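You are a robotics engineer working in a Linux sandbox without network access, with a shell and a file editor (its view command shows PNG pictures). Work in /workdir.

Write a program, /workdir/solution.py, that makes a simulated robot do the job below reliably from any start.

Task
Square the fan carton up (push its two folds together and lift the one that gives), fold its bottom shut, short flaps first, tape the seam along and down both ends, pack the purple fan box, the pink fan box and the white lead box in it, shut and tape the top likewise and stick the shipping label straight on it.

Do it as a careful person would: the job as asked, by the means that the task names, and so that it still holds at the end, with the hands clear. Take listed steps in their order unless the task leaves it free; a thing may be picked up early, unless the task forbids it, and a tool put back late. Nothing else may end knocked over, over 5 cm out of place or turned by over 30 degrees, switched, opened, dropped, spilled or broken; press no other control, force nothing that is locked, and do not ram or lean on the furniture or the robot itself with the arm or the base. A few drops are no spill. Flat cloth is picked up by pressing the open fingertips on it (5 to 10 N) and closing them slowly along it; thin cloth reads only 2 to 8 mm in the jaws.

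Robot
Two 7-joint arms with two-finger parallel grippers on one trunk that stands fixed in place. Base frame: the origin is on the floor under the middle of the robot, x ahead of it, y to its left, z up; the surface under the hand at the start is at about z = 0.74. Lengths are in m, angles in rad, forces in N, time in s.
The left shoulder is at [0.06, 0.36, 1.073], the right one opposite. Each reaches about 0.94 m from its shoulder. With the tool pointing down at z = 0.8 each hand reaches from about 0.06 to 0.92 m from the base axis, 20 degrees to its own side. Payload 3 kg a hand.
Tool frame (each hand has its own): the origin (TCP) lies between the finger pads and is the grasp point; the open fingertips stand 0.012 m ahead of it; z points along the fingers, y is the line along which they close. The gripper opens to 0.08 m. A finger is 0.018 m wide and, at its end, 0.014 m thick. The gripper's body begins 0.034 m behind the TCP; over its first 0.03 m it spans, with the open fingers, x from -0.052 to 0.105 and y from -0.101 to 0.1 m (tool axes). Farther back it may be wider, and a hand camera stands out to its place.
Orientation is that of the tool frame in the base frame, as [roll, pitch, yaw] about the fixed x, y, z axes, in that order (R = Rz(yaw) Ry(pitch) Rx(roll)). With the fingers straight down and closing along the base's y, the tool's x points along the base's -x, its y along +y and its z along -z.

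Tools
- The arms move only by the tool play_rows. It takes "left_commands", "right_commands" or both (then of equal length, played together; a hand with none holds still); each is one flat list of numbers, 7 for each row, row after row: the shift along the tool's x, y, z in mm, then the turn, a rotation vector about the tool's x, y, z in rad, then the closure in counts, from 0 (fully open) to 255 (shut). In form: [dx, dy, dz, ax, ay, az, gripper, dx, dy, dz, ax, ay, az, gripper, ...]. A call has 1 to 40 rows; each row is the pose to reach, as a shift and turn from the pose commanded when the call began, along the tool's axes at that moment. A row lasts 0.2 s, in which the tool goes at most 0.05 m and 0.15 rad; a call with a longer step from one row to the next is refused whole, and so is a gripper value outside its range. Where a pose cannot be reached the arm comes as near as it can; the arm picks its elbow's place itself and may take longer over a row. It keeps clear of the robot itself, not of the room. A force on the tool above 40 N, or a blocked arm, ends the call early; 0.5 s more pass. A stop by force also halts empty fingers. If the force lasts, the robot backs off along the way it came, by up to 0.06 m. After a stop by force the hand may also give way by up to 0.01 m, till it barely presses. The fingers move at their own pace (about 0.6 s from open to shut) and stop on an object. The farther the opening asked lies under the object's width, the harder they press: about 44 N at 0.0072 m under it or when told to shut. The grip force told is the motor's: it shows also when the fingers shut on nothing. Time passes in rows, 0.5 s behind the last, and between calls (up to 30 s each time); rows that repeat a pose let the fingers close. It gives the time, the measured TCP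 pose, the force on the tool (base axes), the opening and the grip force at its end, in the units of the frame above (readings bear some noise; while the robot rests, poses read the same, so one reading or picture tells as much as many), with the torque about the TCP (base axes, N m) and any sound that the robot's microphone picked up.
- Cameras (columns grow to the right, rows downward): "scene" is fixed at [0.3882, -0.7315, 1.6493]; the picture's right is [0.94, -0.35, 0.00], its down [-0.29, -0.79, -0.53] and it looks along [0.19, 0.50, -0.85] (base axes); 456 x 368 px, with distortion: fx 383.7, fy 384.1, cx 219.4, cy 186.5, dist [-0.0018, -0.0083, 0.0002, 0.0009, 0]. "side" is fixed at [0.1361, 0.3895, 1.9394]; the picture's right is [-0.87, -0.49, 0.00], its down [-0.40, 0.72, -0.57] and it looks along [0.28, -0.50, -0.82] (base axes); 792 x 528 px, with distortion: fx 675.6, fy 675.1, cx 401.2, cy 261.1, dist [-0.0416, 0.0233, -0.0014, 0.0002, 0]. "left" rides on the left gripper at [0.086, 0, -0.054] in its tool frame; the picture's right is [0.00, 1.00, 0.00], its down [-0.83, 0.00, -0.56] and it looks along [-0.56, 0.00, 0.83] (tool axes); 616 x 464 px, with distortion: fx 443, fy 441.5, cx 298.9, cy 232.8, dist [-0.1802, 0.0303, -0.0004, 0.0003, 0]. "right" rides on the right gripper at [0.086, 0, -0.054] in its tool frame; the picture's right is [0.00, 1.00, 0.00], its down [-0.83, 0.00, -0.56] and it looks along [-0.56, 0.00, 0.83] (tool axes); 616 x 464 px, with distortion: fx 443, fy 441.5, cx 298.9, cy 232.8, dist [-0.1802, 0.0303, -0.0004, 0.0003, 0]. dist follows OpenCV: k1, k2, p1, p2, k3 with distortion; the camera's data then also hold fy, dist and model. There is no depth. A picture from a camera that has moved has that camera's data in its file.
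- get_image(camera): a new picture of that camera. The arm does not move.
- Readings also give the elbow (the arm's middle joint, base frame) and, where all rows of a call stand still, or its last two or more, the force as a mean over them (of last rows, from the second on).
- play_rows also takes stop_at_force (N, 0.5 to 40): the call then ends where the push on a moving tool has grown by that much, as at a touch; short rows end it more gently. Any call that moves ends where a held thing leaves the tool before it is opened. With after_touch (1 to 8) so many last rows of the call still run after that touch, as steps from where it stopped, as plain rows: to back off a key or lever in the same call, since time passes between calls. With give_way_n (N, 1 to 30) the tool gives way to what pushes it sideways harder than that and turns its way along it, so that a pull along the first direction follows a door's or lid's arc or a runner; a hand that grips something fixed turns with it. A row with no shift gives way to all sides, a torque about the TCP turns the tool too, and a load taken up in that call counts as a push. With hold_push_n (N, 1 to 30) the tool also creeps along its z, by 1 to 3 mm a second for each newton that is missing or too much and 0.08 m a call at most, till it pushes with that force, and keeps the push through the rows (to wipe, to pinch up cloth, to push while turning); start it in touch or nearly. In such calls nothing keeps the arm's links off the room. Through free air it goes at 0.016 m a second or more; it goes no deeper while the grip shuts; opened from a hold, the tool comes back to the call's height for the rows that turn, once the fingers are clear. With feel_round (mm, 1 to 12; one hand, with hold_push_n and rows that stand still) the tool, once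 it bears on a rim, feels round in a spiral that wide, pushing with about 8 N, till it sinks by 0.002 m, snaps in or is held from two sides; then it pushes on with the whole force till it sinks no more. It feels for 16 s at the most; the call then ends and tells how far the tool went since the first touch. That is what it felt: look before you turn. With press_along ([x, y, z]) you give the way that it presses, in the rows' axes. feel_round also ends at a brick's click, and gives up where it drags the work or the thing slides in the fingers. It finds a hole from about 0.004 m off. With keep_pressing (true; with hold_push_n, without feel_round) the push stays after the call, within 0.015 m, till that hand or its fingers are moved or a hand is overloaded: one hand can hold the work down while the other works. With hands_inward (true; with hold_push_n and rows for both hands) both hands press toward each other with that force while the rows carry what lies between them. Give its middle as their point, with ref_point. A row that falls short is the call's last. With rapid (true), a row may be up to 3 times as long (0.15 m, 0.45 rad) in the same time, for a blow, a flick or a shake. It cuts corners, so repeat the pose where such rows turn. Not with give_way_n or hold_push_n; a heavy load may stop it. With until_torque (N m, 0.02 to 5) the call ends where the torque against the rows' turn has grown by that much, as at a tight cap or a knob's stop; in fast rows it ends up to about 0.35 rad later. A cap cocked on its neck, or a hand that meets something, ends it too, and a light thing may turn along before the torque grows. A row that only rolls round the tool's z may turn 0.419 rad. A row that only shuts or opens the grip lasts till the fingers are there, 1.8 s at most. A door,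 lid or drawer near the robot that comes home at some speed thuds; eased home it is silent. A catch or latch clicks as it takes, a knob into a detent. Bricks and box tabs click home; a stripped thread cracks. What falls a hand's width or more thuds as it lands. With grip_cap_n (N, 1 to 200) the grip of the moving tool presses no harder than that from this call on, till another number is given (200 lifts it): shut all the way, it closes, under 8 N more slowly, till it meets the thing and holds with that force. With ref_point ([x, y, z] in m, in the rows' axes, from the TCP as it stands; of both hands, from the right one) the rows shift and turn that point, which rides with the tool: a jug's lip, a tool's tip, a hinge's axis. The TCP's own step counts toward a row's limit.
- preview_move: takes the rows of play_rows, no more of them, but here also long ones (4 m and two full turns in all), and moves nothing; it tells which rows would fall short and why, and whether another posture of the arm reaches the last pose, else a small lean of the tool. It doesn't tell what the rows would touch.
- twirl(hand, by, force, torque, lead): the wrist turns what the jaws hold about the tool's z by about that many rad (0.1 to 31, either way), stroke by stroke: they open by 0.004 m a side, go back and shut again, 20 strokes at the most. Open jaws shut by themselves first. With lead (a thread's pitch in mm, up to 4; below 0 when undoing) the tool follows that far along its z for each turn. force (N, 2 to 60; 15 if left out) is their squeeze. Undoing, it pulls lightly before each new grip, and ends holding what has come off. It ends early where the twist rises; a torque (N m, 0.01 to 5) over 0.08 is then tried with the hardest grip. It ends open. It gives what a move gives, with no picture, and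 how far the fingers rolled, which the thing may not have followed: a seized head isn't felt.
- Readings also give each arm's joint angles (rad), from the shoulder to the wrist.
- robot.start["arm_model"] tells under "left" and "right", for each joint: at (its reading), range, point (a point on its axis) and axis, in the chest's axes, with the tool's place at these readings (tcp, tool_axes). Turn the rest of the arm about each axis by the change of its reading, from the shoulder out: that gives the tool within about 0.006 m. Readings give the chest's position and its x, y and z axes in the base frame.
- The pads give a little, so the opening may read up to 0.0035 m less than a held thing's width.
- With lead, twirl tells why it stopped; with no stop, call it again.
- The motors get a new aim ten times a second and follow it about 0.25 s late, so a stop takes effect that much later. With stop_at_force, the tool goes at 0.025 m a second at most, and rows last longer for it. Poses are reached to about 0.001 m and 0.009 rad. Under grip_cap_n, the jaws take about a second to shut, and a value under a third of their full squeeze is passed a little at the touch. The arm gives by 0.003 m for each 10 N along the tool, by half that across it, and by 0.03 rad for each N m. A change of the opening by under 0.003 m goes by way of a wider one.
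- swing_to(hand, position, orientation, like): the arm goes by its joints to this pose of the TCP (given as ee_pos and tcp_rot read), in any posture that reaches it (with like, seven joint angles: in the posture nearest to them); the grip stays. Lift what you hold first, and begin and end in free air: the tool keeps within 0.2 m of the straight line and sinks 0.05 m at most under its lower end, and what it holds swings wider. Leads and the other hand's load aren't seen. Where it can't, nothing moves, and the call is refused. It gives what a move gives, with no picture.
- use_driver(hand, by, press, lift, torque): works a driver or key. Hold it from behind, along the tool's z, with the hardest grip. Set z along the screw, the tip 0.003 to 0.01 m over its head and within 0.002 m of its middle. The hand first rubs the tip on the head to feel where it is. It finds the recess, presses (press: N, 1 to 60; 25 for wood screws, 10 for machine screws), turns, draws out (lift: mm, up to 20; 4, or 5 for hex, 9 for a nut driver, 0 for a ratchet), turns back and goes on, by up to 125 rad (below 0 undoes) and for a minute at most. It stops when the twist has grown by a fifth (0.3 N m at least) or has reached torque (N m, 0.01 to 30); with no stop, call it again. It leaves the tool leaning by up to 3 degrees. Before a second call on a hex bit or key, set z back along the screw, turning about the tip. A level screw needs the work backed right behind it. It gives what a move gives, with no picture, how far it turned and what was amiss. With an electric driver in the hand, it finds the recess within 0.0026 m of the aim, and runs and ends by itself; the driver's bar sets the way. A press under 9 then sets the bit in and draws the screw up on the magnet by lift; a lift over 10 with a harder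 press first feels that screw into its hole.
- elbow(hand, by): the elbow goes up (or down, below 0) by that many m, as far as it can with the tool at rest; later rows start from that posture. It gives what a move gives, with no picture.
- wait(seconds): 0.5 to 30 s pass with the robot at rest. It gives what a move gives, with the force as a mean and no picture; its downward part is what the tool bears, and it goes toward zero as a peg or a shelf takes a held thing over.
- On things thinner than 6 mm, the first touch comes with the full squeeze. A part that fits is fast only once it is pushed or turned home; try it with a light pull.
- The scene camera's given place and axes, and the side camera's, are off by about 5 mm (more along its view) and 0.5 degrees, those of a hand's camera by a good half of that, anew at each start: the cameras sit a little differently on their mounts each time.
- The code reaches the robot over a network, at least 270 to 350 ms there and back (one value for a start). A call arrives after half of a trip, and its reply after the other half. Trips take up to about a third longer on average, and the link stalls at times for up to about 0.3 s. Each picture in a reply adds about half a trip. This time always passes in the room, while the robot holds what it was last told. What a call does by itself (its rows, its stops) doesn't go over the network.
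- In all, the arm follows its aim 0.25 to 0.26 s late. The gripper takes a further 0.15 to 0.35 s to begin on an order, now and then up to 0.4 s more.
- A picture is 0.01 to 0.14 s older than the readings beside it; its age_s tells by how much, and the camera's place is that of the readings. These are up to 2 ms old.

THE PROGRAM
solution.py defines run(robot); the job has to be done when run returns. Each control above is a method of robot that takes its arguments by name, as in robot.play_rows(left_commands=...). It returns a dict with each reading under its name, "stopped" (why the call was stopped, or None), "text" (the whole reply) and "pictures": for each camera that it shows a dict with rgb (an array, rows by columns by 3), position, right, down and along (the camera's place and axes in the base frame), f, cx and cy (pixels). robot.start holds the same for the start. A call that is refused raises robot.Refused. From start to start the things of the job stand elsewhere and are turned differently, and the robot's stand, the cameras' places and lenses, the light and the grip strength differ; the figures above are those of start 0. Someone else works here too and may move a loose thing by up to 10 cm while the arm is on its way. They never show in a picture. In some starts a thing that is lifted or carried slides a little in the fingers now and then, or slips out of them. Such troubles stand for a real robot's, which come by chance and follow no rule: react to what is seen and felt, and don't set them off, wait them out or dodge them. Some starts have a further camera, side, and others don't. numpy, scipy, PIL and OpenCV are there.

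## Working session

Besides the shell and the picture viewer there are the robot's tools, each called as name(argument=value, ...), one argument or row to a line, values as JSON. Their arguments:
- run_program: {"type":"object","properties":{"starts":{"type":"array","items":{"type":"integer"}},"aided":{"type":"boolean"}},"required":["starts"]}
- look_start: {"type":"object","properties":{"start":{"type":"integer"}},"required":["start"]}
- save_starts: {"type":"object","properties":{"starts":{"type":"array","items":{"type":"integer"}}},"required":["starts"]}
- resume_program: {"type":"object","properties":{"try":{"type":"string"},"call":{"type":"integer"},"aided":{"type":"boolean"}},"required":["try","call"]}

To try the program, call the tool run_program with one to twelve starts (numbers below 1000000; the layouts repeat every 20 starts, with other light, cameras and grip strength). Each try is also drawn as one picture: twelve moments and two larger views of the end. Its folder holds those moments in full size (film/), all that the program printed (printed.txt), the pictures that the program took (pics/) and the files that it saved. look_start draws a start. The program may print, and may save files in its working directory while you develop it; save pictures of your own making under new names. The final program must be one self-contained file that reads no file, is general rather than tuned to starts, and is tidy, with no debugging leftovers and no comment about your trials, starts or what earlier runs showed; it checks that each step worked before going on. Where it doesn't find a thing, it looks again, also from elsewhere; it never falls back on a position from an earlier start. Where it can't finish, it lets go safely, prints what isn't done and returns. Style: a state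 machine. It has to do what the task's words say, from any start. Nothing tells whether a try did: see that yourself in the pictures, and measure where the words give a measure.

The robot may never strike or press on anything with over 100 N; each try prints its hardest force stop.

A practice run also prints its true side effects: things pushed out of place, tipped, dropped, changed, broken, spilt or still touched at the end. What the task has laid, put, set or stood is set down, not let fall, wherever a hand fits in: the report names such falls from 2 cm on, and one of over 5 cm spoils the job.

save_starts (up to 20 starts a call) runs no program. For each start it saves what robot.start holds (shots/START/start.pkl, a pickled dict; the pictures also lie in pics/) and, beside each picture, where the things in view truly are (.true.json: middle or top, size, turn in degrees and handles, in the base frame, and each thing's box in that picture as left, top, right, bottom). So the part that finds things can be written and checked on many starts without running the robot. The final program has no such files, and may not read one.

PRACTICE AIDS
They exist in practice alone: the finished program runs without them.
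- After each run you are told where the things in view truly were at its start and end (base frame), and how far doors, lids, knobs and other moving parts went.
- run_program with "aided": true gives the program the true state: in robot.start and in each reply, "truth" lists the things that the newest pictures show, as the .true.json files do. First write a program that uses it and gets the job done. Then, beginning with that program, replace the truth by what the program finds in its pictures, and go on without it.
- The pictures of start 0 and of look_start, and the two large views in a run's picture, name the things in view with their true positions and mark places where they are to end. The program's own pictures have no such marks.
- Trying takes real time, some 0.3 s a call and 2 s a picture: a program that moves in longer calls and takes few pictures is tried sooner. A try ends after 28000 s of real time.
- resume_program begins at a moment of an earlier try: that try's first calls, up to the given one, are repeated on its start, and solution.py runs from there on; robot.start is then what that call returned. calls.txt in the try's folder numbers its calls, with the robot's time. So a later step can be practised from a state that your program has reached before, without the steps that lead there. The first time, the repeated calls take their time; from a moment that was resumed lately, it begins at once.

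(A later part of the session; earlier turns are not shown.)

```bash
cd /workdir && sed -n 420,777p job.py
```

```text
        return self.start_tape

    def gun_pose(self, along, up, lean):
        """The tool, when the roller is at this place on the seam and the handle leans back by `lean`."""
        c = self.carton
        return pose(c.point(along, 0, LID + up), rotation(c.side, -lean) @ axes(c.side, -Z)) @ self.gun_grip

    def tape_path(self, end_lean):
        out = OUTER_LENGTH + ROLLER
        stages = ((-out - 0.010, 0.04, TOP_LEAN), (-out - 0.010, -TAPE_DOWN, FIRST_LEAN), (-out, 0, TOP_LEAN),
                  (-0.03, ROLLER, TOP_LEAN), (OUTER_LENGTH, ROLLER, -30), (out, -0.012, end_lean), (out, -TAPE_DOWN, end_lean),
                  (out + 0.02, -0.045, CUT_LEAN), (out + 0.025, -0.02, -30), (out + 0.03, 0.06, -10))
        return [self.gun_pose(*stage) for stage in stages]

    def feel_wall(self, along, up, lean):
        """Bring the roller from this place against an end wall. Tells where along the seam it then is."""
        hands = self.hands
        inward = -np.sign(along) * self.carton.end
        hands.move(right=self.gun_pose(along, up, lean), speed=0.06, spin=0.3, dwell=3)
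        lever = np.cross(self.carton.point(along, 0, LID + up) - hands.aim['right'][:3, 3], -inward)
        idle, stiffness = hands.torque('right'), GRIP_STIFFNESS / (lever @ lever)
        gone = hands.bear(2, 0.028, lambda: (hands.torque('right') - idle) @ lever / (lever @ lever), stiffness, right=inward)
        return along - np.sign(along) * (gone - 2 / stiffness)

    def roll_on_wall(self, along, *stages):
        """Roll through these heights and leans, with the wrist twisted as if the wall were so much farther inward.

        The jaws give beyond some torque, which keeps the push even.
        """
        for up, lean, beyond in stages:
            tool = self.gun_pose(along - np.sign(along) * 0.002, up, lean)
            lever = np.cross(self.carton.point(along, 0, LID + up) - tool[:3, 3], -np.sign(along) * self.carton.end)
            self.hands.move(right=turned(tool, lever, np.degrees(beyond / norm(lever)), tool[:3, 3]), speed=0.025, spin=0.2, dwell=2)

    def rips(self):
        """How often the tape has been heard coming off the roll, once in every 3 cm, since it last snapped."""
        return ' '.join(self.hands.heard).split('snap')[-1].count('rip')

    def start_tape(self):
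        """Stick the tape's end on the far wall and roll it up to the edge."""
        hands = self.hands
        self.gun_grip = GUN_GRIP
        self.end_lean = min(END_LEANS, key=lambda lean: hands.plan(right=self.tape_path(lean))['right'][2] + lean / 12)
        path = self.tape_path(self.end_lean)
        hands.move(right=pose(hands.home['right'], path[0][:3, :3], WRIST), speed=0.1, spin=0.4)
        hands.prepare(right=path)
        pivot = handle_pivot(self.handle_widths, self.eyes.handle_widths())
        require(abs(pivot) < 8, 'the tape gun has slid in the fingers')
        self.gun_grip = GUN_GRIP @ pose(turn=rotation(Y, -pivot * (pivot > 1.1)))
        if self.holding_down:
            hands.bear(13, 0.012, left=-Z)
        hands.move(right=self.tape_path(self.end_lean)[:2], speed=0.08, dwell=3)
        self.weight = hands.force('right')[2]
        for firmness in (1, 1.4, 1.8):
            hands.heard.clear()
            wall = self.feel_wall(-OUTER_LENGTH - ROLLER - 0.008, -TAPE_DOWN, FIRST_LEAN)
            self.roll_on_wall(wall, (-TAPE_DOWN, FIRST_LEAN, 0.007 * firmness), (-0.034, -10, 0.009 * firmness),
                              (-0.012, TOP_LEAN, 0.011 * firmness))
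            if self.rips() > 1:
                break
            hands.move(right=self.gun_pose(wall - 0.012, -0.012, TOP_LEAN), speed=0.04)
        require(self.rips(), 'the tape did not take')
        c = self.carton
        self.carton = Carton(*c.point(wall + OUTER_LENGTH + ROLLER, 0, 0)[:2], c.direction, c.corner, c.rim)
        return self.run_tape

    def run_tape(self):
        """Roll the tape along the seam; half way, the left hand steps aside."""
        hands = self.hands

        def roll(depth, *stages):
            for along, lean in stages:
                hands.move(right=self.gun_pose(along, ROLLER - depth, lean), speed=0.04, spin=0.3, dwell=2)
                depth += hands.bear(8, 0.025, lambda: hands.force('right')[2] - self.weight, right=-Z)
            return depth

        hands.move(right=[self.gun_pose(-OUTER_LENGTH - ROLLER + 0.007, 0, TOP_LEAN),
                          self.gun_pose(-OUTER_LENGTH - ROLLER + 0.010, 0.012, TOP_LEAN)], speed=0.03)
        sunk = roll(0, (-OUTER_LENGTH + 0.008, TOP_LEAN), (-0.07, TOP_LEAN), (-0.03, TOP_LEAN))
        require(self.rips() > 3, 'the tape did not follow the seam')
        if self.holding_down:
            aside = self.holds()[-1]
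            hands.move(left=[shifted(hands.aim['left'], Z * 0.03), shifted(aside, Z * 0.03), aside], dwell=2)
            hands.bear(14, 0.012, left=-Z)
        roll(sunk, (0.05, -18), (OUTER_LENGTH - 0.008, -28))
        return self.end_tape

    def end_tape(self):
        """Roll the tape down the near wall and cut it."""
        hands, lean = self.hands, self.end_lean
        off_wall = OUTER_LENGTH + ROLLER + 0.007
        hands.move(right=[self.gun_pose(OUTER_LENGTH + 0.014, 0.011, -38), self.gun_pose(off_wall, -0.003, lean)], speed=0.03, spin=0.3)
        hands.heard.clear()
        for firmness in (1, 1.4, 1.8):
            wall = self.feel_wall(off_wall, -0.012, lean)
            self.roll_on_wall(wall, (-0.012, lean, 0.006 * firmness), (-0.032, lean, 0.008 * firmness), (-TAPE_DOWN, lean, 0.01 * firmness))
            if self.rips() > 1:
                break
            hands.move(right=self.gun_pose(off_wall, -TAPE_DOWN, lean), speed=0.04)
        self.roll_on_wall(wall, (-TAPE_DOWN, CUT_LEAN, 0.004))
        hands.move(right=self.tape_path(lean)[-3:], speed=0.06, spin=0.4)
        require('snap' in hands.heard, 'the tape was not cut')
        if self.holding_down:
            hands.move(left=[shifted(hands.aim['left'], Z * 0.04), self.holds()[0]])
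            self.holding_down = False
        hands.park('left')
        return self.return_gun

    def return_gun(self):
        self.put_gun(self.gun_home)
        return self.check_tape

    def check_tape(self):
        self.find_carton(self.carton, shut=True)
        if not self.eyes.taped(self.carton):
            return self.fetch_gun
        self.to_do.pop(0)
        return self.turn_over if self.to_pack else self.label

    # ----- turning over -----

    def turn_over(self):
        hands, c, goal = self.hands, self.carton, self.packing_place()
        grip_height = 0.018 - WALL

        def clamp(middle, across, roll, pitch, gap):
            """Open fingertips on both long walls, rolled about the line between them, the wrists raised by `pitch`."""
            poses = []
            for sign in (-1, 1):
                flat = pose(middle + sign * across * (OUTER_WIDTH + gap), rotation(across, roll) @ axes(-sign * across, -Z), (0, 0, TIP))
                edge = flat[:3, 3] + flat[:3, 2] * TIP + Z * FINGER_WIDTH / 2
                poses.append(turned(flat, np.cross(sign * across, Z), pitch, edge))
            return poses

        start, end = c.point(0, 0, grip_height), goal.point(0, 0, -WALL - grip_height)
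        across, squeeze = heading(c.direction + 90), -0.003

        def aloft(share):
            return (start + (end - start) * share) * [1, 1, 0] + Z * (TABLE + 0.225)

        approach = [clamp(start + Z * 0.13, across, 0, 40, 0.02), clamp(start, across, 0, 40, 0.02)]
        clamped = [clamp(start, across, 0, 40, squeeze)]
        lifted = [clamp(aloft(s), heading(c.direction + 90 + (goal.direction - c.direction) * s), 0, 40 * (1 - s * s), squeeze)
                  for s in np.linspace(0, 1, 11)]
        rolled = [clamp(aloft(1), goal.side, roll, 0, squeeze) for roll in np.linspace(0, -180, 13)[1:]]
        lowered = [clamp(aloft(1) + (end + Z * 0.008 - aloft(1)) * s, goal.side, -180, 31 * min(1, 2 * s), squeeze)
                   for s in np.linspace(0, 1, 7)[1:]]
        released = [clamp(end + Z * up, goal.side, -180, 31, gap) for up, gap in ((0, 0.012), (0.03, 0.03), (0.16, 0.05))]

        hands.opening.update(left=WIDE_OPEN, right=WIDE_OPEN)
        hands.prepare(**together(approach, clamped, lifted, rolled, lowered, released))
        hands.move(**together(approach), speed=0.12)
        hands.move(**together(clamped), speed=0.025, dwell=2)
        self.put_down = self.lower_carton
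        hands.move(**together(lifted), speed=0.07, spin=0.4)
        hands.move(**together(rolled), speed=0.07, spin=0.5)
        self.carton = goal
        hands.move(**together(lowered), speed=0.07, spin=0.4)
        hands.touch(3, left=-Z * 0.016, right=-Z * 0.016)
        self.put_down = None
        hands.move(**together(released), speed=0.08)
        return self.check_turned

    def check_turned(self):
        upright = self.carton.rim == RIM_UPRIGHT
        self.find_carton(self.carton, shut=not upright)
        return self.pack if upright else self.turn_over

    # ----- packing -----

    def packing(self, name, place, flip, camera):
        """The stages of putting a box in the carton, across it, with the camera to the left (-1) or right (1).

        The hand only fits in the middle. From there a fan box is shoved towards its end: by rolling the open hand,
        then with shut fingers behind it, and at last by opening them.
        """
        c, towards = self.carton, BOX_END[name]
        length, width, height = BOXES[name]
        grip = height - (0.022 if towards else 0.014)
        hold = (min(0.02, length / 5), 0, TIP)
        floor, tallest = CARD / 2 - WALL, BOXES['pink'][2]
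        pick = pose(lying(place)[:3, 3] + Z * grip, axes(-Z, heading(place[2] + flip)), hold)

        def carried(along, up):
            return pose(c.point(along * towards, 0, up), axes(-Z, camera * c.side), hold)

        def inside(along, up, roll, pad=0):
            """The fingertips, or the pad this far behind their middle, over the boxes' tops; the wrist rolled back."""
            turn = rotation(np.cross(c.end, Z), towards * roll) @ leaning(-camera * c.side, 10, camera * c.side)
            behind = -towards * np.sign(turn[:, 1] @ c.end) * pad
            return pose(c.point(along * towards, 0, floor + tallest + up), turn, (0, behind, TIP))

        over, rest = carried(0, FLAP + 0.025 + grip), floor + max(grip, tallest - 0.043)
        stages = dict(reach=[pick @ pose((0.04, 0, -0.25)), shifted(pick, Z * 0.055)],
                      pick=[pick],
                      carry=[shifted(pick, Z * (over[2, 3] - pick[2, 3])), over],
                      lower=[carried(0, rest + 0.02)])
        if towards:
            pad = width / 2 + 0.005
            stages.update(shove=[inside(-pad, -0.016, 0, pad), inside(0.011, -0.013, 19, pad), inside(0.007, 0.012, 17, pad),
                                 inside(0, 0.014, 0)],
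                          behind=[inside(-0.019, 0.008, -10)],
                          push=[inside(-0.019, -0.016, -10), inside(0.011, -0.016, 0)],
                          leave=[inside(0, -0.010, 0), carried(0, floor + tallest + 0.03), over])
        else:
            stages.update(leave=[over])
        return stages

    def pack(self):
        hands, name = self.hands, self.to_pack[0]
        width = BOXES[name][1]

        def put_back():
            if hands.gap(hand) > width / 2:
                high, above = stages['carry'][hand][0], stages['reach'][hand][-1]
                hands.move(**{hand: [shifted(hands.aim[hand], Z * (high - hands.aim[hand])[2, 3]), high, above]}, speed=0.1)
                hands.touch(3, **{hand: -Z * 0.06})

        def path_of(place, flip, camera):
            return chain(self.packing(name, place, flip, camera))

        if not self.packers(self.carton, name):
            self.carry_carton(self.packing_place())
        ways = [(hand, flip, camera) for hand in self.packers(self.carton, name) or HANDS for flip in (0, 180) for camera in (-1, 1)]
        hand, flip, camera = min(ways, key=lambda way: hands.strain(way[0], path_of(self.eyes.places[name], *way[1:])))
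        hands.park(other(hand))
        hands.opening[hand] = width + 0.02
        self.close_in(name, lambda place: {hand: path_of(place, flip, camera)})
        stages = {key: {hand: stage} for key, stage in self.packing(name, self.eyes.places[name], flip, camera).items()}
        hands.move(**stages['pick'], speed=0.05)
        hands.grip(**{hand: 0}, squeeze=BOX_SQUEEZE)
        require(hands.holds(hand, width), 'the %s box was missed' % name)
        self.put_down = put_back
        hands.move(**stages['carry'], speed=0.15)
        require(not hands.move(**stages['lower'], speed=0.025, stop_at_force=8), 'the %s box does not go in' % name)
        hands.touch(3, **{hand: -Z * (0.028 if BOX_END[name] else 0.022)})
        self.put_down = None
        hands.grip(**{hand: width + 0.01})
        if BOX_END[name]:
            hands.move(**stages['shove'], speed=0.03, spin=0.3)
            hands.grip(**{hand: 0})
            hands.move(**stages['behind'], speed=0.04, dwell=2)
            require(not hands.touch(4, **{hand: -Z * 0.024}), 'the %s box was not shoved aside' % name)
            hands.move(**stages['push'], speed=0.03, spin=0.3)
            hands.grip(**{hand: 0.04})
            hands.grip(**{hand: 0.072})
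            hands.grip(**{hand: 0.03})
        hands.move(**stages['leave'], speed=0.1)
        return self.check_box

    def check_box(self):
        name = self.to_pack[0]
        self.find_carton(self.carton)
        if self.eyes.inside(self.carton, name, BOX_END[name]):
            self.to_pack.pop(0)
            self.to_do.pop(0)
        return self.pack if self.to_pack else self.square

    # ----- labelling -----

    def labelling(self, place, skew):
        """The stages in which the left hand peels the label off by its free end and lays it on a long flap, far end first."""
        c, free_end = self.carton, heading(place[2])

        def pinching(point, behind, pitch):
            """The fingertips on this point of a label that slopes down ahead, at an angle of `skew` to its length."""
            in_line = axes(-behind * cos(pitch) - Z * sin(pitch), np.cross(behind, Z))
            return pose(point, in_line @ rotation(Y, skew), (0, 0, TIP))

        def laying(angle, pitch, up=0):
            return pinching(c.point(-0.049 + 0.096 * cos(angle), -LABEL_OFFSET, LID + 0.096 * sin(angle) + up), c.end, pitch)

        pinch = pinching(lying(place)[:3, 3] + free_end * (LABEL_LENGTH / 2 - 0.015) + Z * (FEEDER_HEIGHT + 0.003), free_end, 36)
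        laid = laying(19, 46)
        return dict(reach=[shifted(pinch @ pose(-Z * 0.10), Z * 0.13), shifted(pinch, free_end * 0.04 + Z * 0.05)],
                    pinch=[shifted(pinch, free_end * 0.035), pinch],
                    peel=[shifted(pinch, Z * 0.105 - free_end * 0.037), shifted(pinch, Z * 0.17 - free_end * 0.02)],
                    carry=[laying(49, 36, 0.07), laying(49, 36, 0.01)],
                    lay=[laying(49, 36, 0.002), laying(40, 38), laying(30, 42), laid],
                    leave=[shifted(laid, c.end * 0.045), shifted(laid, c.end * 0.05 + Z * 0.06), shifted(laid, Z * 0.08 - c.side * 0.15)])

    def label(self):
        hands, eyes, c = self.hands, self.eyes, self.carton
        away = unit(c.side - c.end)
        dabs = [fingertip_on(c.point(along, -LABEL_OFFSET, LID + 0.008), Z, leaning(away, 22, away))
                for along in np.linspace(-0.044, 0.046, 6)]
        hands.opening.update(left=0.032, right=0)
        skew = min((0, 15, 30), key=lambda skew: hands.strain('left', chain(self.labelling(eyes.places['label'], skew))) + skew / 100)
        hands.park('right')
        self.close_in('label', lambda place: {'left': chain(self.labelling(place, skew))}, clear_of=dabs)
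        stages = self.labelling(eyes.places['label'], skew)
        hands.move(left=stages['pinch'], speed=0.05)
        hands.grip(left=0.010)
        hands.shift(left=Z * 0.010, speed=0.04)
        hands.grip(left=0)
        hands.move(left=stages['peel'], speed=0.04)
        hands.go_home('right')
        hands.move(left=stages['carry'], speed=0.12)
        hands.move(left=stages['lay'], speed=0.03)
        hands.prepare(right=[shifted(dabs[0], c.side * 0.12 + Z * 0.06), *dabs])
        for dab in dabs:
            hands.move(right=dab, speed=0.08)
            require(hands.touch(6, right=-Z * 0.018), 'the lid was not felt')
            hands.bear(12, 0.008, right=-Z)
            if dab is dabs[0]:
                hands.grip(left=0.024)
                hands.move(left=stages['leave'], speed=0.04)
                hands.go_home('left')
            hands.move(right=dab, speed=0.04)
        hands.shift(right=Z * 0.08)
        return self.check_label

    def check_label(self):
        self.find_carton(self.carton, shut=True)
        askew = self.eyes.label_on(self.carton, -LABEL_OFFSET)
        if askew is None:
            return self.label
        self.to_do = ['straighten the label'] if abs(askew) > 8 else []
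        return None

    # ----- after a failure -----

    def let_go(self):
        """Set down what is carried, and take the hands up and away; but not one that keeps the flaps shut."""
        hands = self.hands
        free = ['right'] if self.holding_down else HANDS
        hands.settle(*free)
        if self.put_down:
            self.put_down()
        self.put_down, hands.arms['right'].overhang = None, CAMERA
        hands.grip(**{hand: min(hands.gap(hand) + 0.016, WIDE_OPEN) for hand in free})
        hands.shift(**{hand: Z * 0.01 - hands.aim[hand][:3, 2] * 0.03 for hand in free}, speed=0.05)
        hands.shift(**{hand: Z * np.clip(TABLE + 0.28 - hands.aim[hand][2, 3], 0.001, 0.2) for hand in free}, speed=0.1)


def attempt(action):
    """What the action returns, and whether it ran to its end."""
    try:
        return action(), True
    except Exception as trouble:
        print('  %s failed: %s' % (action.__name__, trouble))
        return None, False


def run(robot):
    job = Job(robot)
    state, entered = job.survey, Counter()
    while state and entered[state, job.to_do[0]] < TRIES:
        print(state.__name__)
        entered[state, job.to_do[0]] += 1
        following, worked = attempt(state)
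        if not worked and any(attempt(job.let_go)[1] for _ in range(TRIES)):
            following = getattr(job, AFTER_FAILURE.get(state.__name__, state.__name__))
        state = following
    if job.to_do:
        job.holding_down = False
        attempt(job.let_go)
    print('Not done: %s.' % '; '.join(job.to_do) if job.to_do else 'All done.')
```

```bash
cd /workdir && cat things.py fake.py scan5.py dev.py
```

```text
# ---------------------------------------------------------------------------
# The things of the job. The place of one that lies on the table is (x, y, bearing).
# ---------------------------------------------------------------------------

TABLE = 0.74
LENGTH, WIDTH = 0.24, 0.20      # of the carton's panels
HALF_LENGTH, HALF_WIDTH = 0.1218, 0.1018    # from its middle to the middle of the card
CARD = 0.0035
OUTER_LENGTH, OUTER_WIDTH = HALF_LENGTH + CARD / 2, HALF_WIDTH + CARD / 2
WALL, FLAP = 0.094, 0.10        # between the short flaps' hinges; from hinge to tip
RIM_UPSIDE_DOWN, RIM_UPRIGHT = 0.198, 0.0998    # height of the short flaps' hinges
LONG_HINGE = 0.004              # the long flaps' hinges, over those of the short ones
LID = LONG_HINGE + CARD / 2     # the face of the shut long flaps, likewise
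FLAT_HALF = (LENGTH + WIDTH) / 2

ROLL, ROLLER = 0.055, 0.0135    # radii of the gun's roll of tape and of its roller
ROLLER_FROM_ROLL = np.array([0.107, -0.060, 0.029])     # from under the roll's middle, as the gun lies
GUN_GRIP = pose((-0.178, 0.033, 0), np.diag([-1.0, 1, -1]))     # the tool, in the roller's frame
HANDLE_WIDTH = 0.022
GRIP_STIFFNESS = 25             # N m for each radian that the gun is twisted in the jaws
HANDLE_END = (0.119, 0, 0)      # in the tool's frame

BOXES = {'purple': (0.178, 0.054, 0.076), 'pink': (0.178, 0.054, 0.076), 'white': (0.10, 0.04, 0.04)}
LABEL_LENGTH, LABEL_WIDTH, FEEDER_HEIGHT = 0.114, 0.092, 0.075


def cuboid(low, high):
    return np.array([(x, y, z) for z in (low[2], high[2]) for x in (low[0], high[0]) for y in (low[1], high[1])])


def block(length, width, top, foot=0):
    return cuboid((-length / 2, -width / 2, foot), (length / 2, width / 2, top))


def disc(radius, height):
    return np.array([heading(angle) * radius + Z * height for angle in range(0, 360, 15)])


def lying(place):
    return pose((place[0], place[1], TABLE), axes(Z, heading(place[2])))


HANDLE = cuboid((-0.19, -0.038, 0.016), (-0.059, -0.016, 0.044))
# The convex parts with which each thing takes up room on the table; the label's is its feeder.
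BULK = {'gun': [HANDLE, disc(ROLL, 0), cuboid((0, -0.074, 0), (0.121, -0.03, 0))],
        'label': [cuboid((-0.086, -0.06, 0), (0.057, 0.06, 0))],
        **{name: [block(*size)] for name, size in BOXES.items()}}


def rim_points(parts, place):
    """Points every few millimetres round the footprints of these parts."""
    points = []
    for part in parts:
        ring = cv2.convexHull(placed(part, lying(place))[:, :2].astype(np.float32))[:, 0]
        points += [np.linspace(a, b, int(norm(b - a) / 0.005) + 2) for a, b in zip(ring, np.roll(ring, -1, axis=0))]
    return np.vstack(points)


class Carton:
    """A standing carton. `end` points along the seam towards the robot, `side` across it to the right."""

    def __init__(self, x, y, direction, corner, rim):
        self.place, self.rim = np.array([x, y, direction, corner]), rim
        self.middle, self.direction, self.corner = np.array([x, y, TABLE]), direction, corner
        self.end, self.side = heading(direction), heading(direction + corner)

    def point(self, along, across, up):
        """A point by its distances from the middle of the rim."""
        return self.middle + along * self.end + across * self.side + (self.rim + up) * Z

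    def walls(self):
        return np.array([self.point(*corner) for corner in block(2 * OUTER_LENGTH, 2 * OUTER_WIDTH, LID, -self.rim)])

    def flaps(self, angles):
        """The near, far, left and right flap, each folded in by its angle."""
        near, far, left, right = angles
        short = [[self.point(sign * (HALF_LENGTH - r * sin(angle)), across, r * cos(angle))
                  for r in (0, FLAP) for across in (-WIDTH / 2, WIDTH / 2)] for sign, angle in ((1, near), (-1, far))]
        long = [[self.point(along, sign * (HALF_WIDTH - r * sin(angle)), LONG_HINGE + r * cos(angle))
                 for r in (0, FLAP) for along in (-LENGTH / 2, LENGTH / 2)] for sign, angle in ((-1, left), (1, right))]
        return list(np.array(short + long))

    def room(self, points, beyond=()):
        """How far the nearest of these points is from its footprint, taken with the spots `beyond` (along, across)."""
        corners = np.vstack([self.walls(), *[self.point(*spot, 0) for spot in beyond]])
        ring = cv2.convexHull(corners[:, :2].astype(np.float32))
        return min(-cv2.pointPolygonTest(ring, (float(x), float(y)), True) for x, y in points)
"""offline kinematic check:  python3 fake.py [layouts]"""
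import pickle,sys,json,os,warnings; warnings.simplefilter('ignore')
for f in ('core.py','things.py','sight.py','eyes.py','job.py','layouts.py'): exec(open('/workdir/'+f).read())
np.set_printoptions(precision=2,suppress=True,linewidth=170)
def off_segment(point, start, end):
    """Distance of a point from each of many line segments."""
    run = end - start
    share = np.clip(((point - start) * run).sum(-1) / (run * run).sum(-1), 0, 1)
    return norm(start + share[..., None] * run - point, axis=-1)


def boxpts(x,y,z,n=(2,5,3)): return np.array([[a,b,c] for a in np.linspace(*x,n[0]) for b in np.linspace(*y,n[1]) for c in np.linspace(*z,n[2])])/1000
HANDP=np.vstack([boxpts((-20,20),(-102,102),(-35,-100),(2,9,3)),boxpts((-52,-28),(-15,15),(-44,-85),(2,2,2)),np.array([[x,y,z] for x,z in((93,-48),(110,-70),(93,-84),(76,-62),(55,-80)) for y in(-13,13)])/1000])
GUNP=np.array([[-107+55*cos(a),60+55*sin(a),z] for a in range(0,360,30) for z in(-27,27)]+[[13*cos(a),13*sin(a),z] for a in range(0,360,90) for z in(-27,27)]+[[-297,33,0],[-240,33,0]])/1000
def spheres(arm,q,gap,gun):
    p,R,P,A=arm.chain(q[None]); p,R,P,A=p[0],R[0],P[0],A[0]
    f=np.array([[x,s*(gap/2+t),z] for x in(-.009,.009) for s in(-1,1) for t,z in((.014,.012),(.026,-.025))])
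    H=np.vstack([HANDP,f]+([(inv(GUN_GRIP)@np.c_[GUNP,np.ones(len(GUNP))].T).T[:,:3]] if gun else []))@R.T+p
    d=A[4]*np.sign(A[4]@(P[3]-P[4]))
    m=np.sign(-P[0][1]); y=A[5]*m
    S=[(P[0]+A[1]*s,.072) for s in(-.07,.07)]+[(P[0]-Z*s,.065) for s in(.1,.2)]+[(P[0]+(P[2]-P[0])*s,.06) for s in(.5,.75,1)]+[(P[3]+A[3]*s,.058) for s in(-.055,.055)]
    S+=[(P[4]+d*s+y*o,r) for s,o,r in((.38,0,.06),(.3,0,.06),(.23,0,.06),(.19,.04,.045),(.14,.07,.035),(.07,.085,.035),(0,.08,.042))]+[(P[4],.053)]
    S+=[(p-R[:,2]*s,r) for s,r in((.14,.046),(.2,.05),(.245,.045))]+[(p+R@[.045,.045,-.128],.03)]
    L=[x for x,_ in S]; r=[x for _,x in S]
    return np.vstack([L,H]),np.r_[r,np.zeros(len(H))],len(L)
NM='sh sh col col up up up el el f38 f30 f23 f19 f14 f7 f0 wr l7 l7 l7 knob h'.split()
def boxdist(P,c,yaw,size):
    d=np.abs((P-c)@axes(Z,heading(yaw)))-np.array(size)/2
    return norm(np.maximum(d,0),axis=1)+np.minimum(d.max(1),0)
class Fake:
    class Refused(Exception): pass
    def __init__(s,n):
        s.start=pickle.load(open('/workdir/shots/%d/start.pkl'%n,'rb')); s.T=T=layout(n); s.arms={h:Arm(s.start,h) for h in HANDS}
        s.q={h:np.array(s.start[h+'_joint angles']) for h in HANDS}; s.gap={h:.08 for h in HANDS}; s.cmd={h:s.fk(h) for h in HANDS}
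        s.obs={k:(np.array(t['centre']),t['yaw'],t['size']) for k,t in T.items() if isinstance(t,dict) and 'size' in t and 'centre' in t and k not in('fan carton','leaflet','shipping label') and t['size'][2]<0.2}
        e=T['edge']; s.obs['table']=(np.array([e+.4,0,.715]),0,(.8,2,.05)); s.obs['wall']=(np.array([.5,T['red tape gun']['centre'][1]-.27-.5,1]),0,(3,1,3))
        s.obs['leaflet']=None
        s.gun=False; s.reset(); s.time=0; s.job=None; s.skip=set()
    def reset(s): s.w={}
    def note(s,k,v,what):
        if v<s.w.get(k,(9,))[0]:
            f=sys._getframe(1)
            while f and not isinstance(f.f_locals.get('self'),(Job,Eyes)): f=f.f_back
            s.w[k]=(v,what+'@%s%d'%(f.f_code.co_name[:3],f.f_lineno))
    def fk(s,h): p,R,_,_=s.arms[h].chain(s.q[h][None]); return pose(p[0],R[0])
    def check(s,hands,tag=''):
        S={h:spheres(s.arms[h],s.q[h],s.gap[h],s.gun and h=='right') for h in HANDS}
        for h in hands:
            a=s.arms[h]; m=np.minimum(s.q[h]-a.low,a.high-s.q[h]); s.note(h[0]+'J',m.min(),'j%d'%(m.argmin()+1)+tag)
            P,r,nl=S[h]; P,r,nl=P[4:],r[4:],nl-4
            for k,o in s.obs.items():
                if k in s.skip or (k=='red tape gun' and s.gun): continue
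                d=(off_segment(P*[1,0,1],np.array([s.T['leaf'],0,.74]),np.array([s.T['leaf']+.097,0,1.005])) if o is None else boxdist(P,*o))-r
                if k=='red tape gun':
                    Q=(P-o[0])@axes(Z,heading(o[1]))-[.035,.009,0]
                    d=np.minimum(np.maximum(norm(Q[:,:2],axis=1)-.055,Q[:,2]-.027),np.minimum(boxdist(Q,np.array([-.125,-.027,0]),0,(.131,.022,.03)),boxdist(Q,np.array([.06,-.052,0]),0,(.12,.044,.056))))-r
                if k=='table': d=d[:nl+len(HANDP)]
                i=d.argmin(); s.note(h[0]+'C',d[i],k.split()[0]+(':link%d'%i if i<nl else ':h%d'%(i-nl))+tag)
            c=getattr(s.job,'carton',None)
            if c is not None:
                top=c.rim+(FLAP if getattr(s,'open',True) else .01); n=len(P) if tag or getattr(s,'transit',0) else nl-4
                d=boxdist(P[:n],c.middle+Z*top/2,c.direction,(.247,.207,top))-r[:n]; s.note(h[0]+'C',d.min(),'carton:%d'%d.argmin()+tag)
        if s.gun:
            a=s.arms['right']; _,_,P,A=a.chain(s.q['right'][None]); tip=(s.fk('right')@[.115,0,0,1])[:3]
            s.note('rC',min(off_segment(tip,a.shoulder,a.shoulder-Z*.33),off_segment(tip,a.shoulder,P[0,2]),off_segment(tip,a.shoulder-.085*A[0,1],a.shoulder+.085*A[0,1]))-.085,'handle'+tag)
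        nl=S['left'][2]
        for h,o in (HANDS,HANDS[::-1]):
            P,r,_=S[h]; d=norm(P[:,None]-S[o][0][:nl],axis=2)-r[:,None]-S[o][1][:nl]; i,j=np.unravel_index(d.argmin(),d.shape); s.note('AA',d.min(),'%s:%s/%s'%(h[0],NM[min(i,21)],NM[j])+tag)
            T=s.fk(o); Q=(P-T[:3,3])@T[:3,:3]
            for nm,c,z in (('body',(0,0,-.0675),(.04,.204,.065)),('back',(-.04,0,-.065),(.024,.03,.041)),('cam',(.093,0,-.066),(.034,.026,.036)),('fing',(0,0,-.012),(.018,s.gap[o]+.04,.047))):
                d=boxdist(Q,np.array(c),0,z)-r; s.note('HH',d.min(),'%s%d/%s'%(h[0],d.argmin(),nm)+tag)
    def reply(s,stopped=None,text=''):
        r={'stopped':stopped,'text':text,'t':s.time}
        for h in HANDS:
            T=s.cmd[h]; r.update({h+'_ee_pos':T[:3,3],h+'_tcp_rot':Rotation.from_matrix(T[:3,:3]).as_euler('xyz'),h+'_force':[0,0,0],h+'_moment':[0,0,0],h+'_finger_gap':s.gap[h],h+'_joint angles':s.q[h]})
        return r
    def play_rows(s,stop_at_force=None,**kw):
        rows={h:np.reshape(kw[h+'_commands'],(-1,7)) for h in HANDS if h+'_commands' in kw}; base=dict(s.cmd); n=len(next(iter(rows.values())))
        if stop_at_force: n=(n+1)//2
        for k in range(n):
            for h,R in rows.items():
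                s.cmd[h]=base[h]@pose(R[k,:3]/1000,Rotation.from_rotvec(R[k,3:6]).as_matrix()); s.gap[h]=.08*(1-R[k,6]/255)
                q,e,_,_=s.arms[h].solve(s.q[h][None],s.cmd[h],4); s.q[h]=q[0]; s.note(h[0]+'E',-e[0],str(s.cmd[h][:3,3]))
            if k%2==0 or k==n-1: s.check(rows)
        s.time+=n*.2+.9
        if os.environ.get('Q') in rows: print('        q',s.q[os.environ['Q']],s.cmd[os.environ['Q']][:3,3])
        return s.reply(*(('touch','as much as was asked') if stop_at_force else ()))
    def wait(s,seconds): s.time+=seconds; return s.reply()
    def swing_to(s,hand,position,orientation,like):
        q0=s.q[hand]; s.cmd[hand]=pose(position,Rotation.from_euler('xyz',orientation).as_matrix())
        for t in np.linspace(0,1,9): s.q[hand]=q0+(np.array(like)-q0)*t; s.check([hand],'~')
        if os.environ.get('V'): print('      swing',hand,np.array(like))
        s.time+=4; return s.reply()
    def report(s):
        o=[]
        for k,lim in(('lE',-.002),('rE',-.002),('lJ',.08),('rJ',.08),('lC',.008),('rC',.008),('AA',.025),('HH',.01)):
            if k in s.w and s.w[k][0]<lim: o.append('%s %.3f %s'%(k,*s.w[k]))
        s.reset(); return '; '.join(o)
def layout(n):
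    T=things(n); x=json.load(open('/workdir/extra.json')).get(str(n),{}) if os.path.exists('/workdir/extra.json') else {}
    for k,v in x.items(): T.setdefault(k,v)
    if 'fan carton' not in T: T['fan carton']=dict(centre=[.55,-.25,.742],yaw=-90)
    c=np.array(T['fan carton']['centre']); u=heading(T['fan carton']['yaw'])
    if 'red tape gun' not in T: T['red tape gun']=dict(centre=list(c+u*.43+Z*.027),yaw=0,size=[.31,.128,.058])
    if 'label feeder' not in T: L=T['shipping label']; T['label feeder']=dict(centre=list(np.array(L['centre'])+.026*heading(L['yaw']+90)-Z*.038),yaw=L['yaw'],size=[.12,.118,.075])
    if 'edge' not in T: T['edge']=T['red scrap tray']['centre'][0]-.29 if 'red scrap tray' in T else T['leaflet']['centre'][0]-.527 if 'leaflet' in T else T['label feeder']['centre'][0]-.34
    T['leaf']=T['leaflet']['centre'][0]-.097 if 'leaflet' in T else T['edge']+.42
    return T
exec(open('/workdir/fakejob.py').read())
"""fold (and tape) at given stations"""
import sys
__name__='x'; exec(open('fake.py').read())
def trial(a):
    n,rim,x,y,dl,par,last=a; globals().update(par); global table_edge
    r=Fake(n); j=r.job=Job(r); table_edge=lambda p:r.T['edge']-.006; j.survey(); r.open=True
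    if rim==RIM_UPRIGHT: j.to_pack=[]; [r.obs.pop(NAMES[b]) for b in BOXES]
    j.station(rim); j.carton=Carton(x,y,bearing((.06-x,-.36-y))%360+dl,90,rim); j.find_carton(j.carton); r.reset(); st=j.fold_short; o='%d %s %.2f,%.2f d%d %s'%(n,'top' if rim<.15 else 'bot',x,y,dl,par if par else '')
    while 1:
        ph=st.__name__
        try: st=st()
        except Trouble as e: return o+' TROUBLE %s'%e
        w=r.report()
        if w: o+='\n    %s: %s'%(ph,w)
        if ph==last: return o+(' L%d'%j.end_lean if j.end_lean else '')
T,B=RIM_UPRIGHT,RIM_UPSIDE_DOWN
def scan(jobs):
    from multiprocessing import Pool
    sys.modules['x']=sys.modules['__main__']
    with Pool(2,maxtasksperchild=1) as p:
        for o in p.imap(trial,jobs): print(o,flush=True)
scan(eval(sys.argv[1]))

_run=run
def run(robot):
    import pickle, builtins, sys, linecache, traceback
    np.set_printoptions(precision=4, suppress=True, linewidth=160)
    class Proxy:
        def __init__(s):
            s.Refused=robot.Refused; s.old=[]; s.f=open('log.pkl','wb'); s.n=0; s.truth={}
            if REPLAY:
                with open('/workdir/runs/%s/log.pkl'%REPLAY[0],'rb') as f:
                    for i in range(REPLAY[1]+1): s.old.append(pickle.load(f))
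                s.start=pickle.loads(s.old[0][2])
            else:
                s.start=robot.start
                if 'arm_model' not in s.start: s.start=dict(s.start,arm_model=pickle.load(open('/workdir/shots/6/start.pkl','rb'))['arm_model'])
            s.keep('start',{},s.start)
        def keep(s,name,kw,r):
            f=sys._getframe(2); where=[]
            while f:
                if type(f.f_locals.get('self')).__name__ not in('Hands','Arm') and f.f_code.co_name not in('run','<module>','attempt','att','wrapped','g') and f.f_globals is globals(): where.append((f.f_code.co_name,f.f_lineno))
                f=f.f_back
            if isinstance(r,dict):
                for t in r.get('truth',[]): s.truth[t['name']]=t
            pickle.dump((name,dict(kw,where=where),pickle.dumps(r)),s.f); s.f.flush()
        def __getattr__(s,name):
            def call(**kw):
                s.n+=1
                if s.n<len(s.old):
                    nm,k,r=s.old[s.n]; r=pickle.loads(r)
                    if nm!=name: raise SystemExit('replay diverged at %d: %s was %s'%(s.n,name,nm))
                    for a in kw:
                        if a.endswith('commands') and (a not in k or len(k[a])!=len(kw[a]) or np.abs(np.array(k[a])-kw[a]).max()>0.05): _print('replay differs at',s.n)
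                else:
                    try: r=getattr(robot,name)(**kw)
                    except robot.Refused as e: r=str(e)
                s.keep(name,kw,r)
                if isinstance(r,str): raise robot.Refused(r)
                return r
            return call
    _print=builtins.print
    px=Proxy()
    def quiet(*a,**k):
        if px.n>=len(px.old): _print('#%d'%px.n,*a,**k)
    globals()['print']=quiet
    _find=Shape.find; notes=open('finds.pkl','wb')
    def find(s,pictures,guess,*a,**k):
        r=_find(s,pictures,guess,*a,**k); f=sys._getframe(1)
        pickle.dump((px.n,f.f_code.co_name,f.f_locals.get('name','carton'),np.array(guess),r,dict(px.truth)),notes); notes.flush()
        return r
    Shape.find=find
    if LENIENT:
        def lenient(ok,why):
            if not ok: print('WARN',why)
        globals()['require']=lenient
    def watch(name,forced):
        f=getattr(Eyes,name)
        def g(*a):
            r=f(*a); print('  ',name,r)
            return forced if name in FORCED else r
        setattr(Eyes,name,g)
    watch('taped',True); watch('inside',True); watch('label_on',0)
    _hp=handle_pivot
    def hp(*a): r=_hp(*a); print('   pivot %.1f'%r); return r
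    globals()['handle_pivot']=hp
    _att=attempt
    def att(action):
        def wrapped():
            try: return action()
            except Exception as e:
                if not isinstance(e,(Trouble,robot.Refused)): print(traceback.format_exc()[-600:])
                raise
        wrapped.__name__=action.__name__
        return _att(wrapped)
    globals()['attempt']=att
    def quiet(*a,**k):
        if len(a)==1 and hasattr(Job,str(a[0])): open('states.txt','a').write('%d %s\n'%(px.n,a[0]))
        else: _print('#%d'%px.n,*a,**k)
    globals()['print']=quiet
    try: _run(px)
    except (Trouble,robot.Refused) as e:
        print('ABORT',e)
        try: px.get_image(camera='side')
        except robot.Refused: pass
```

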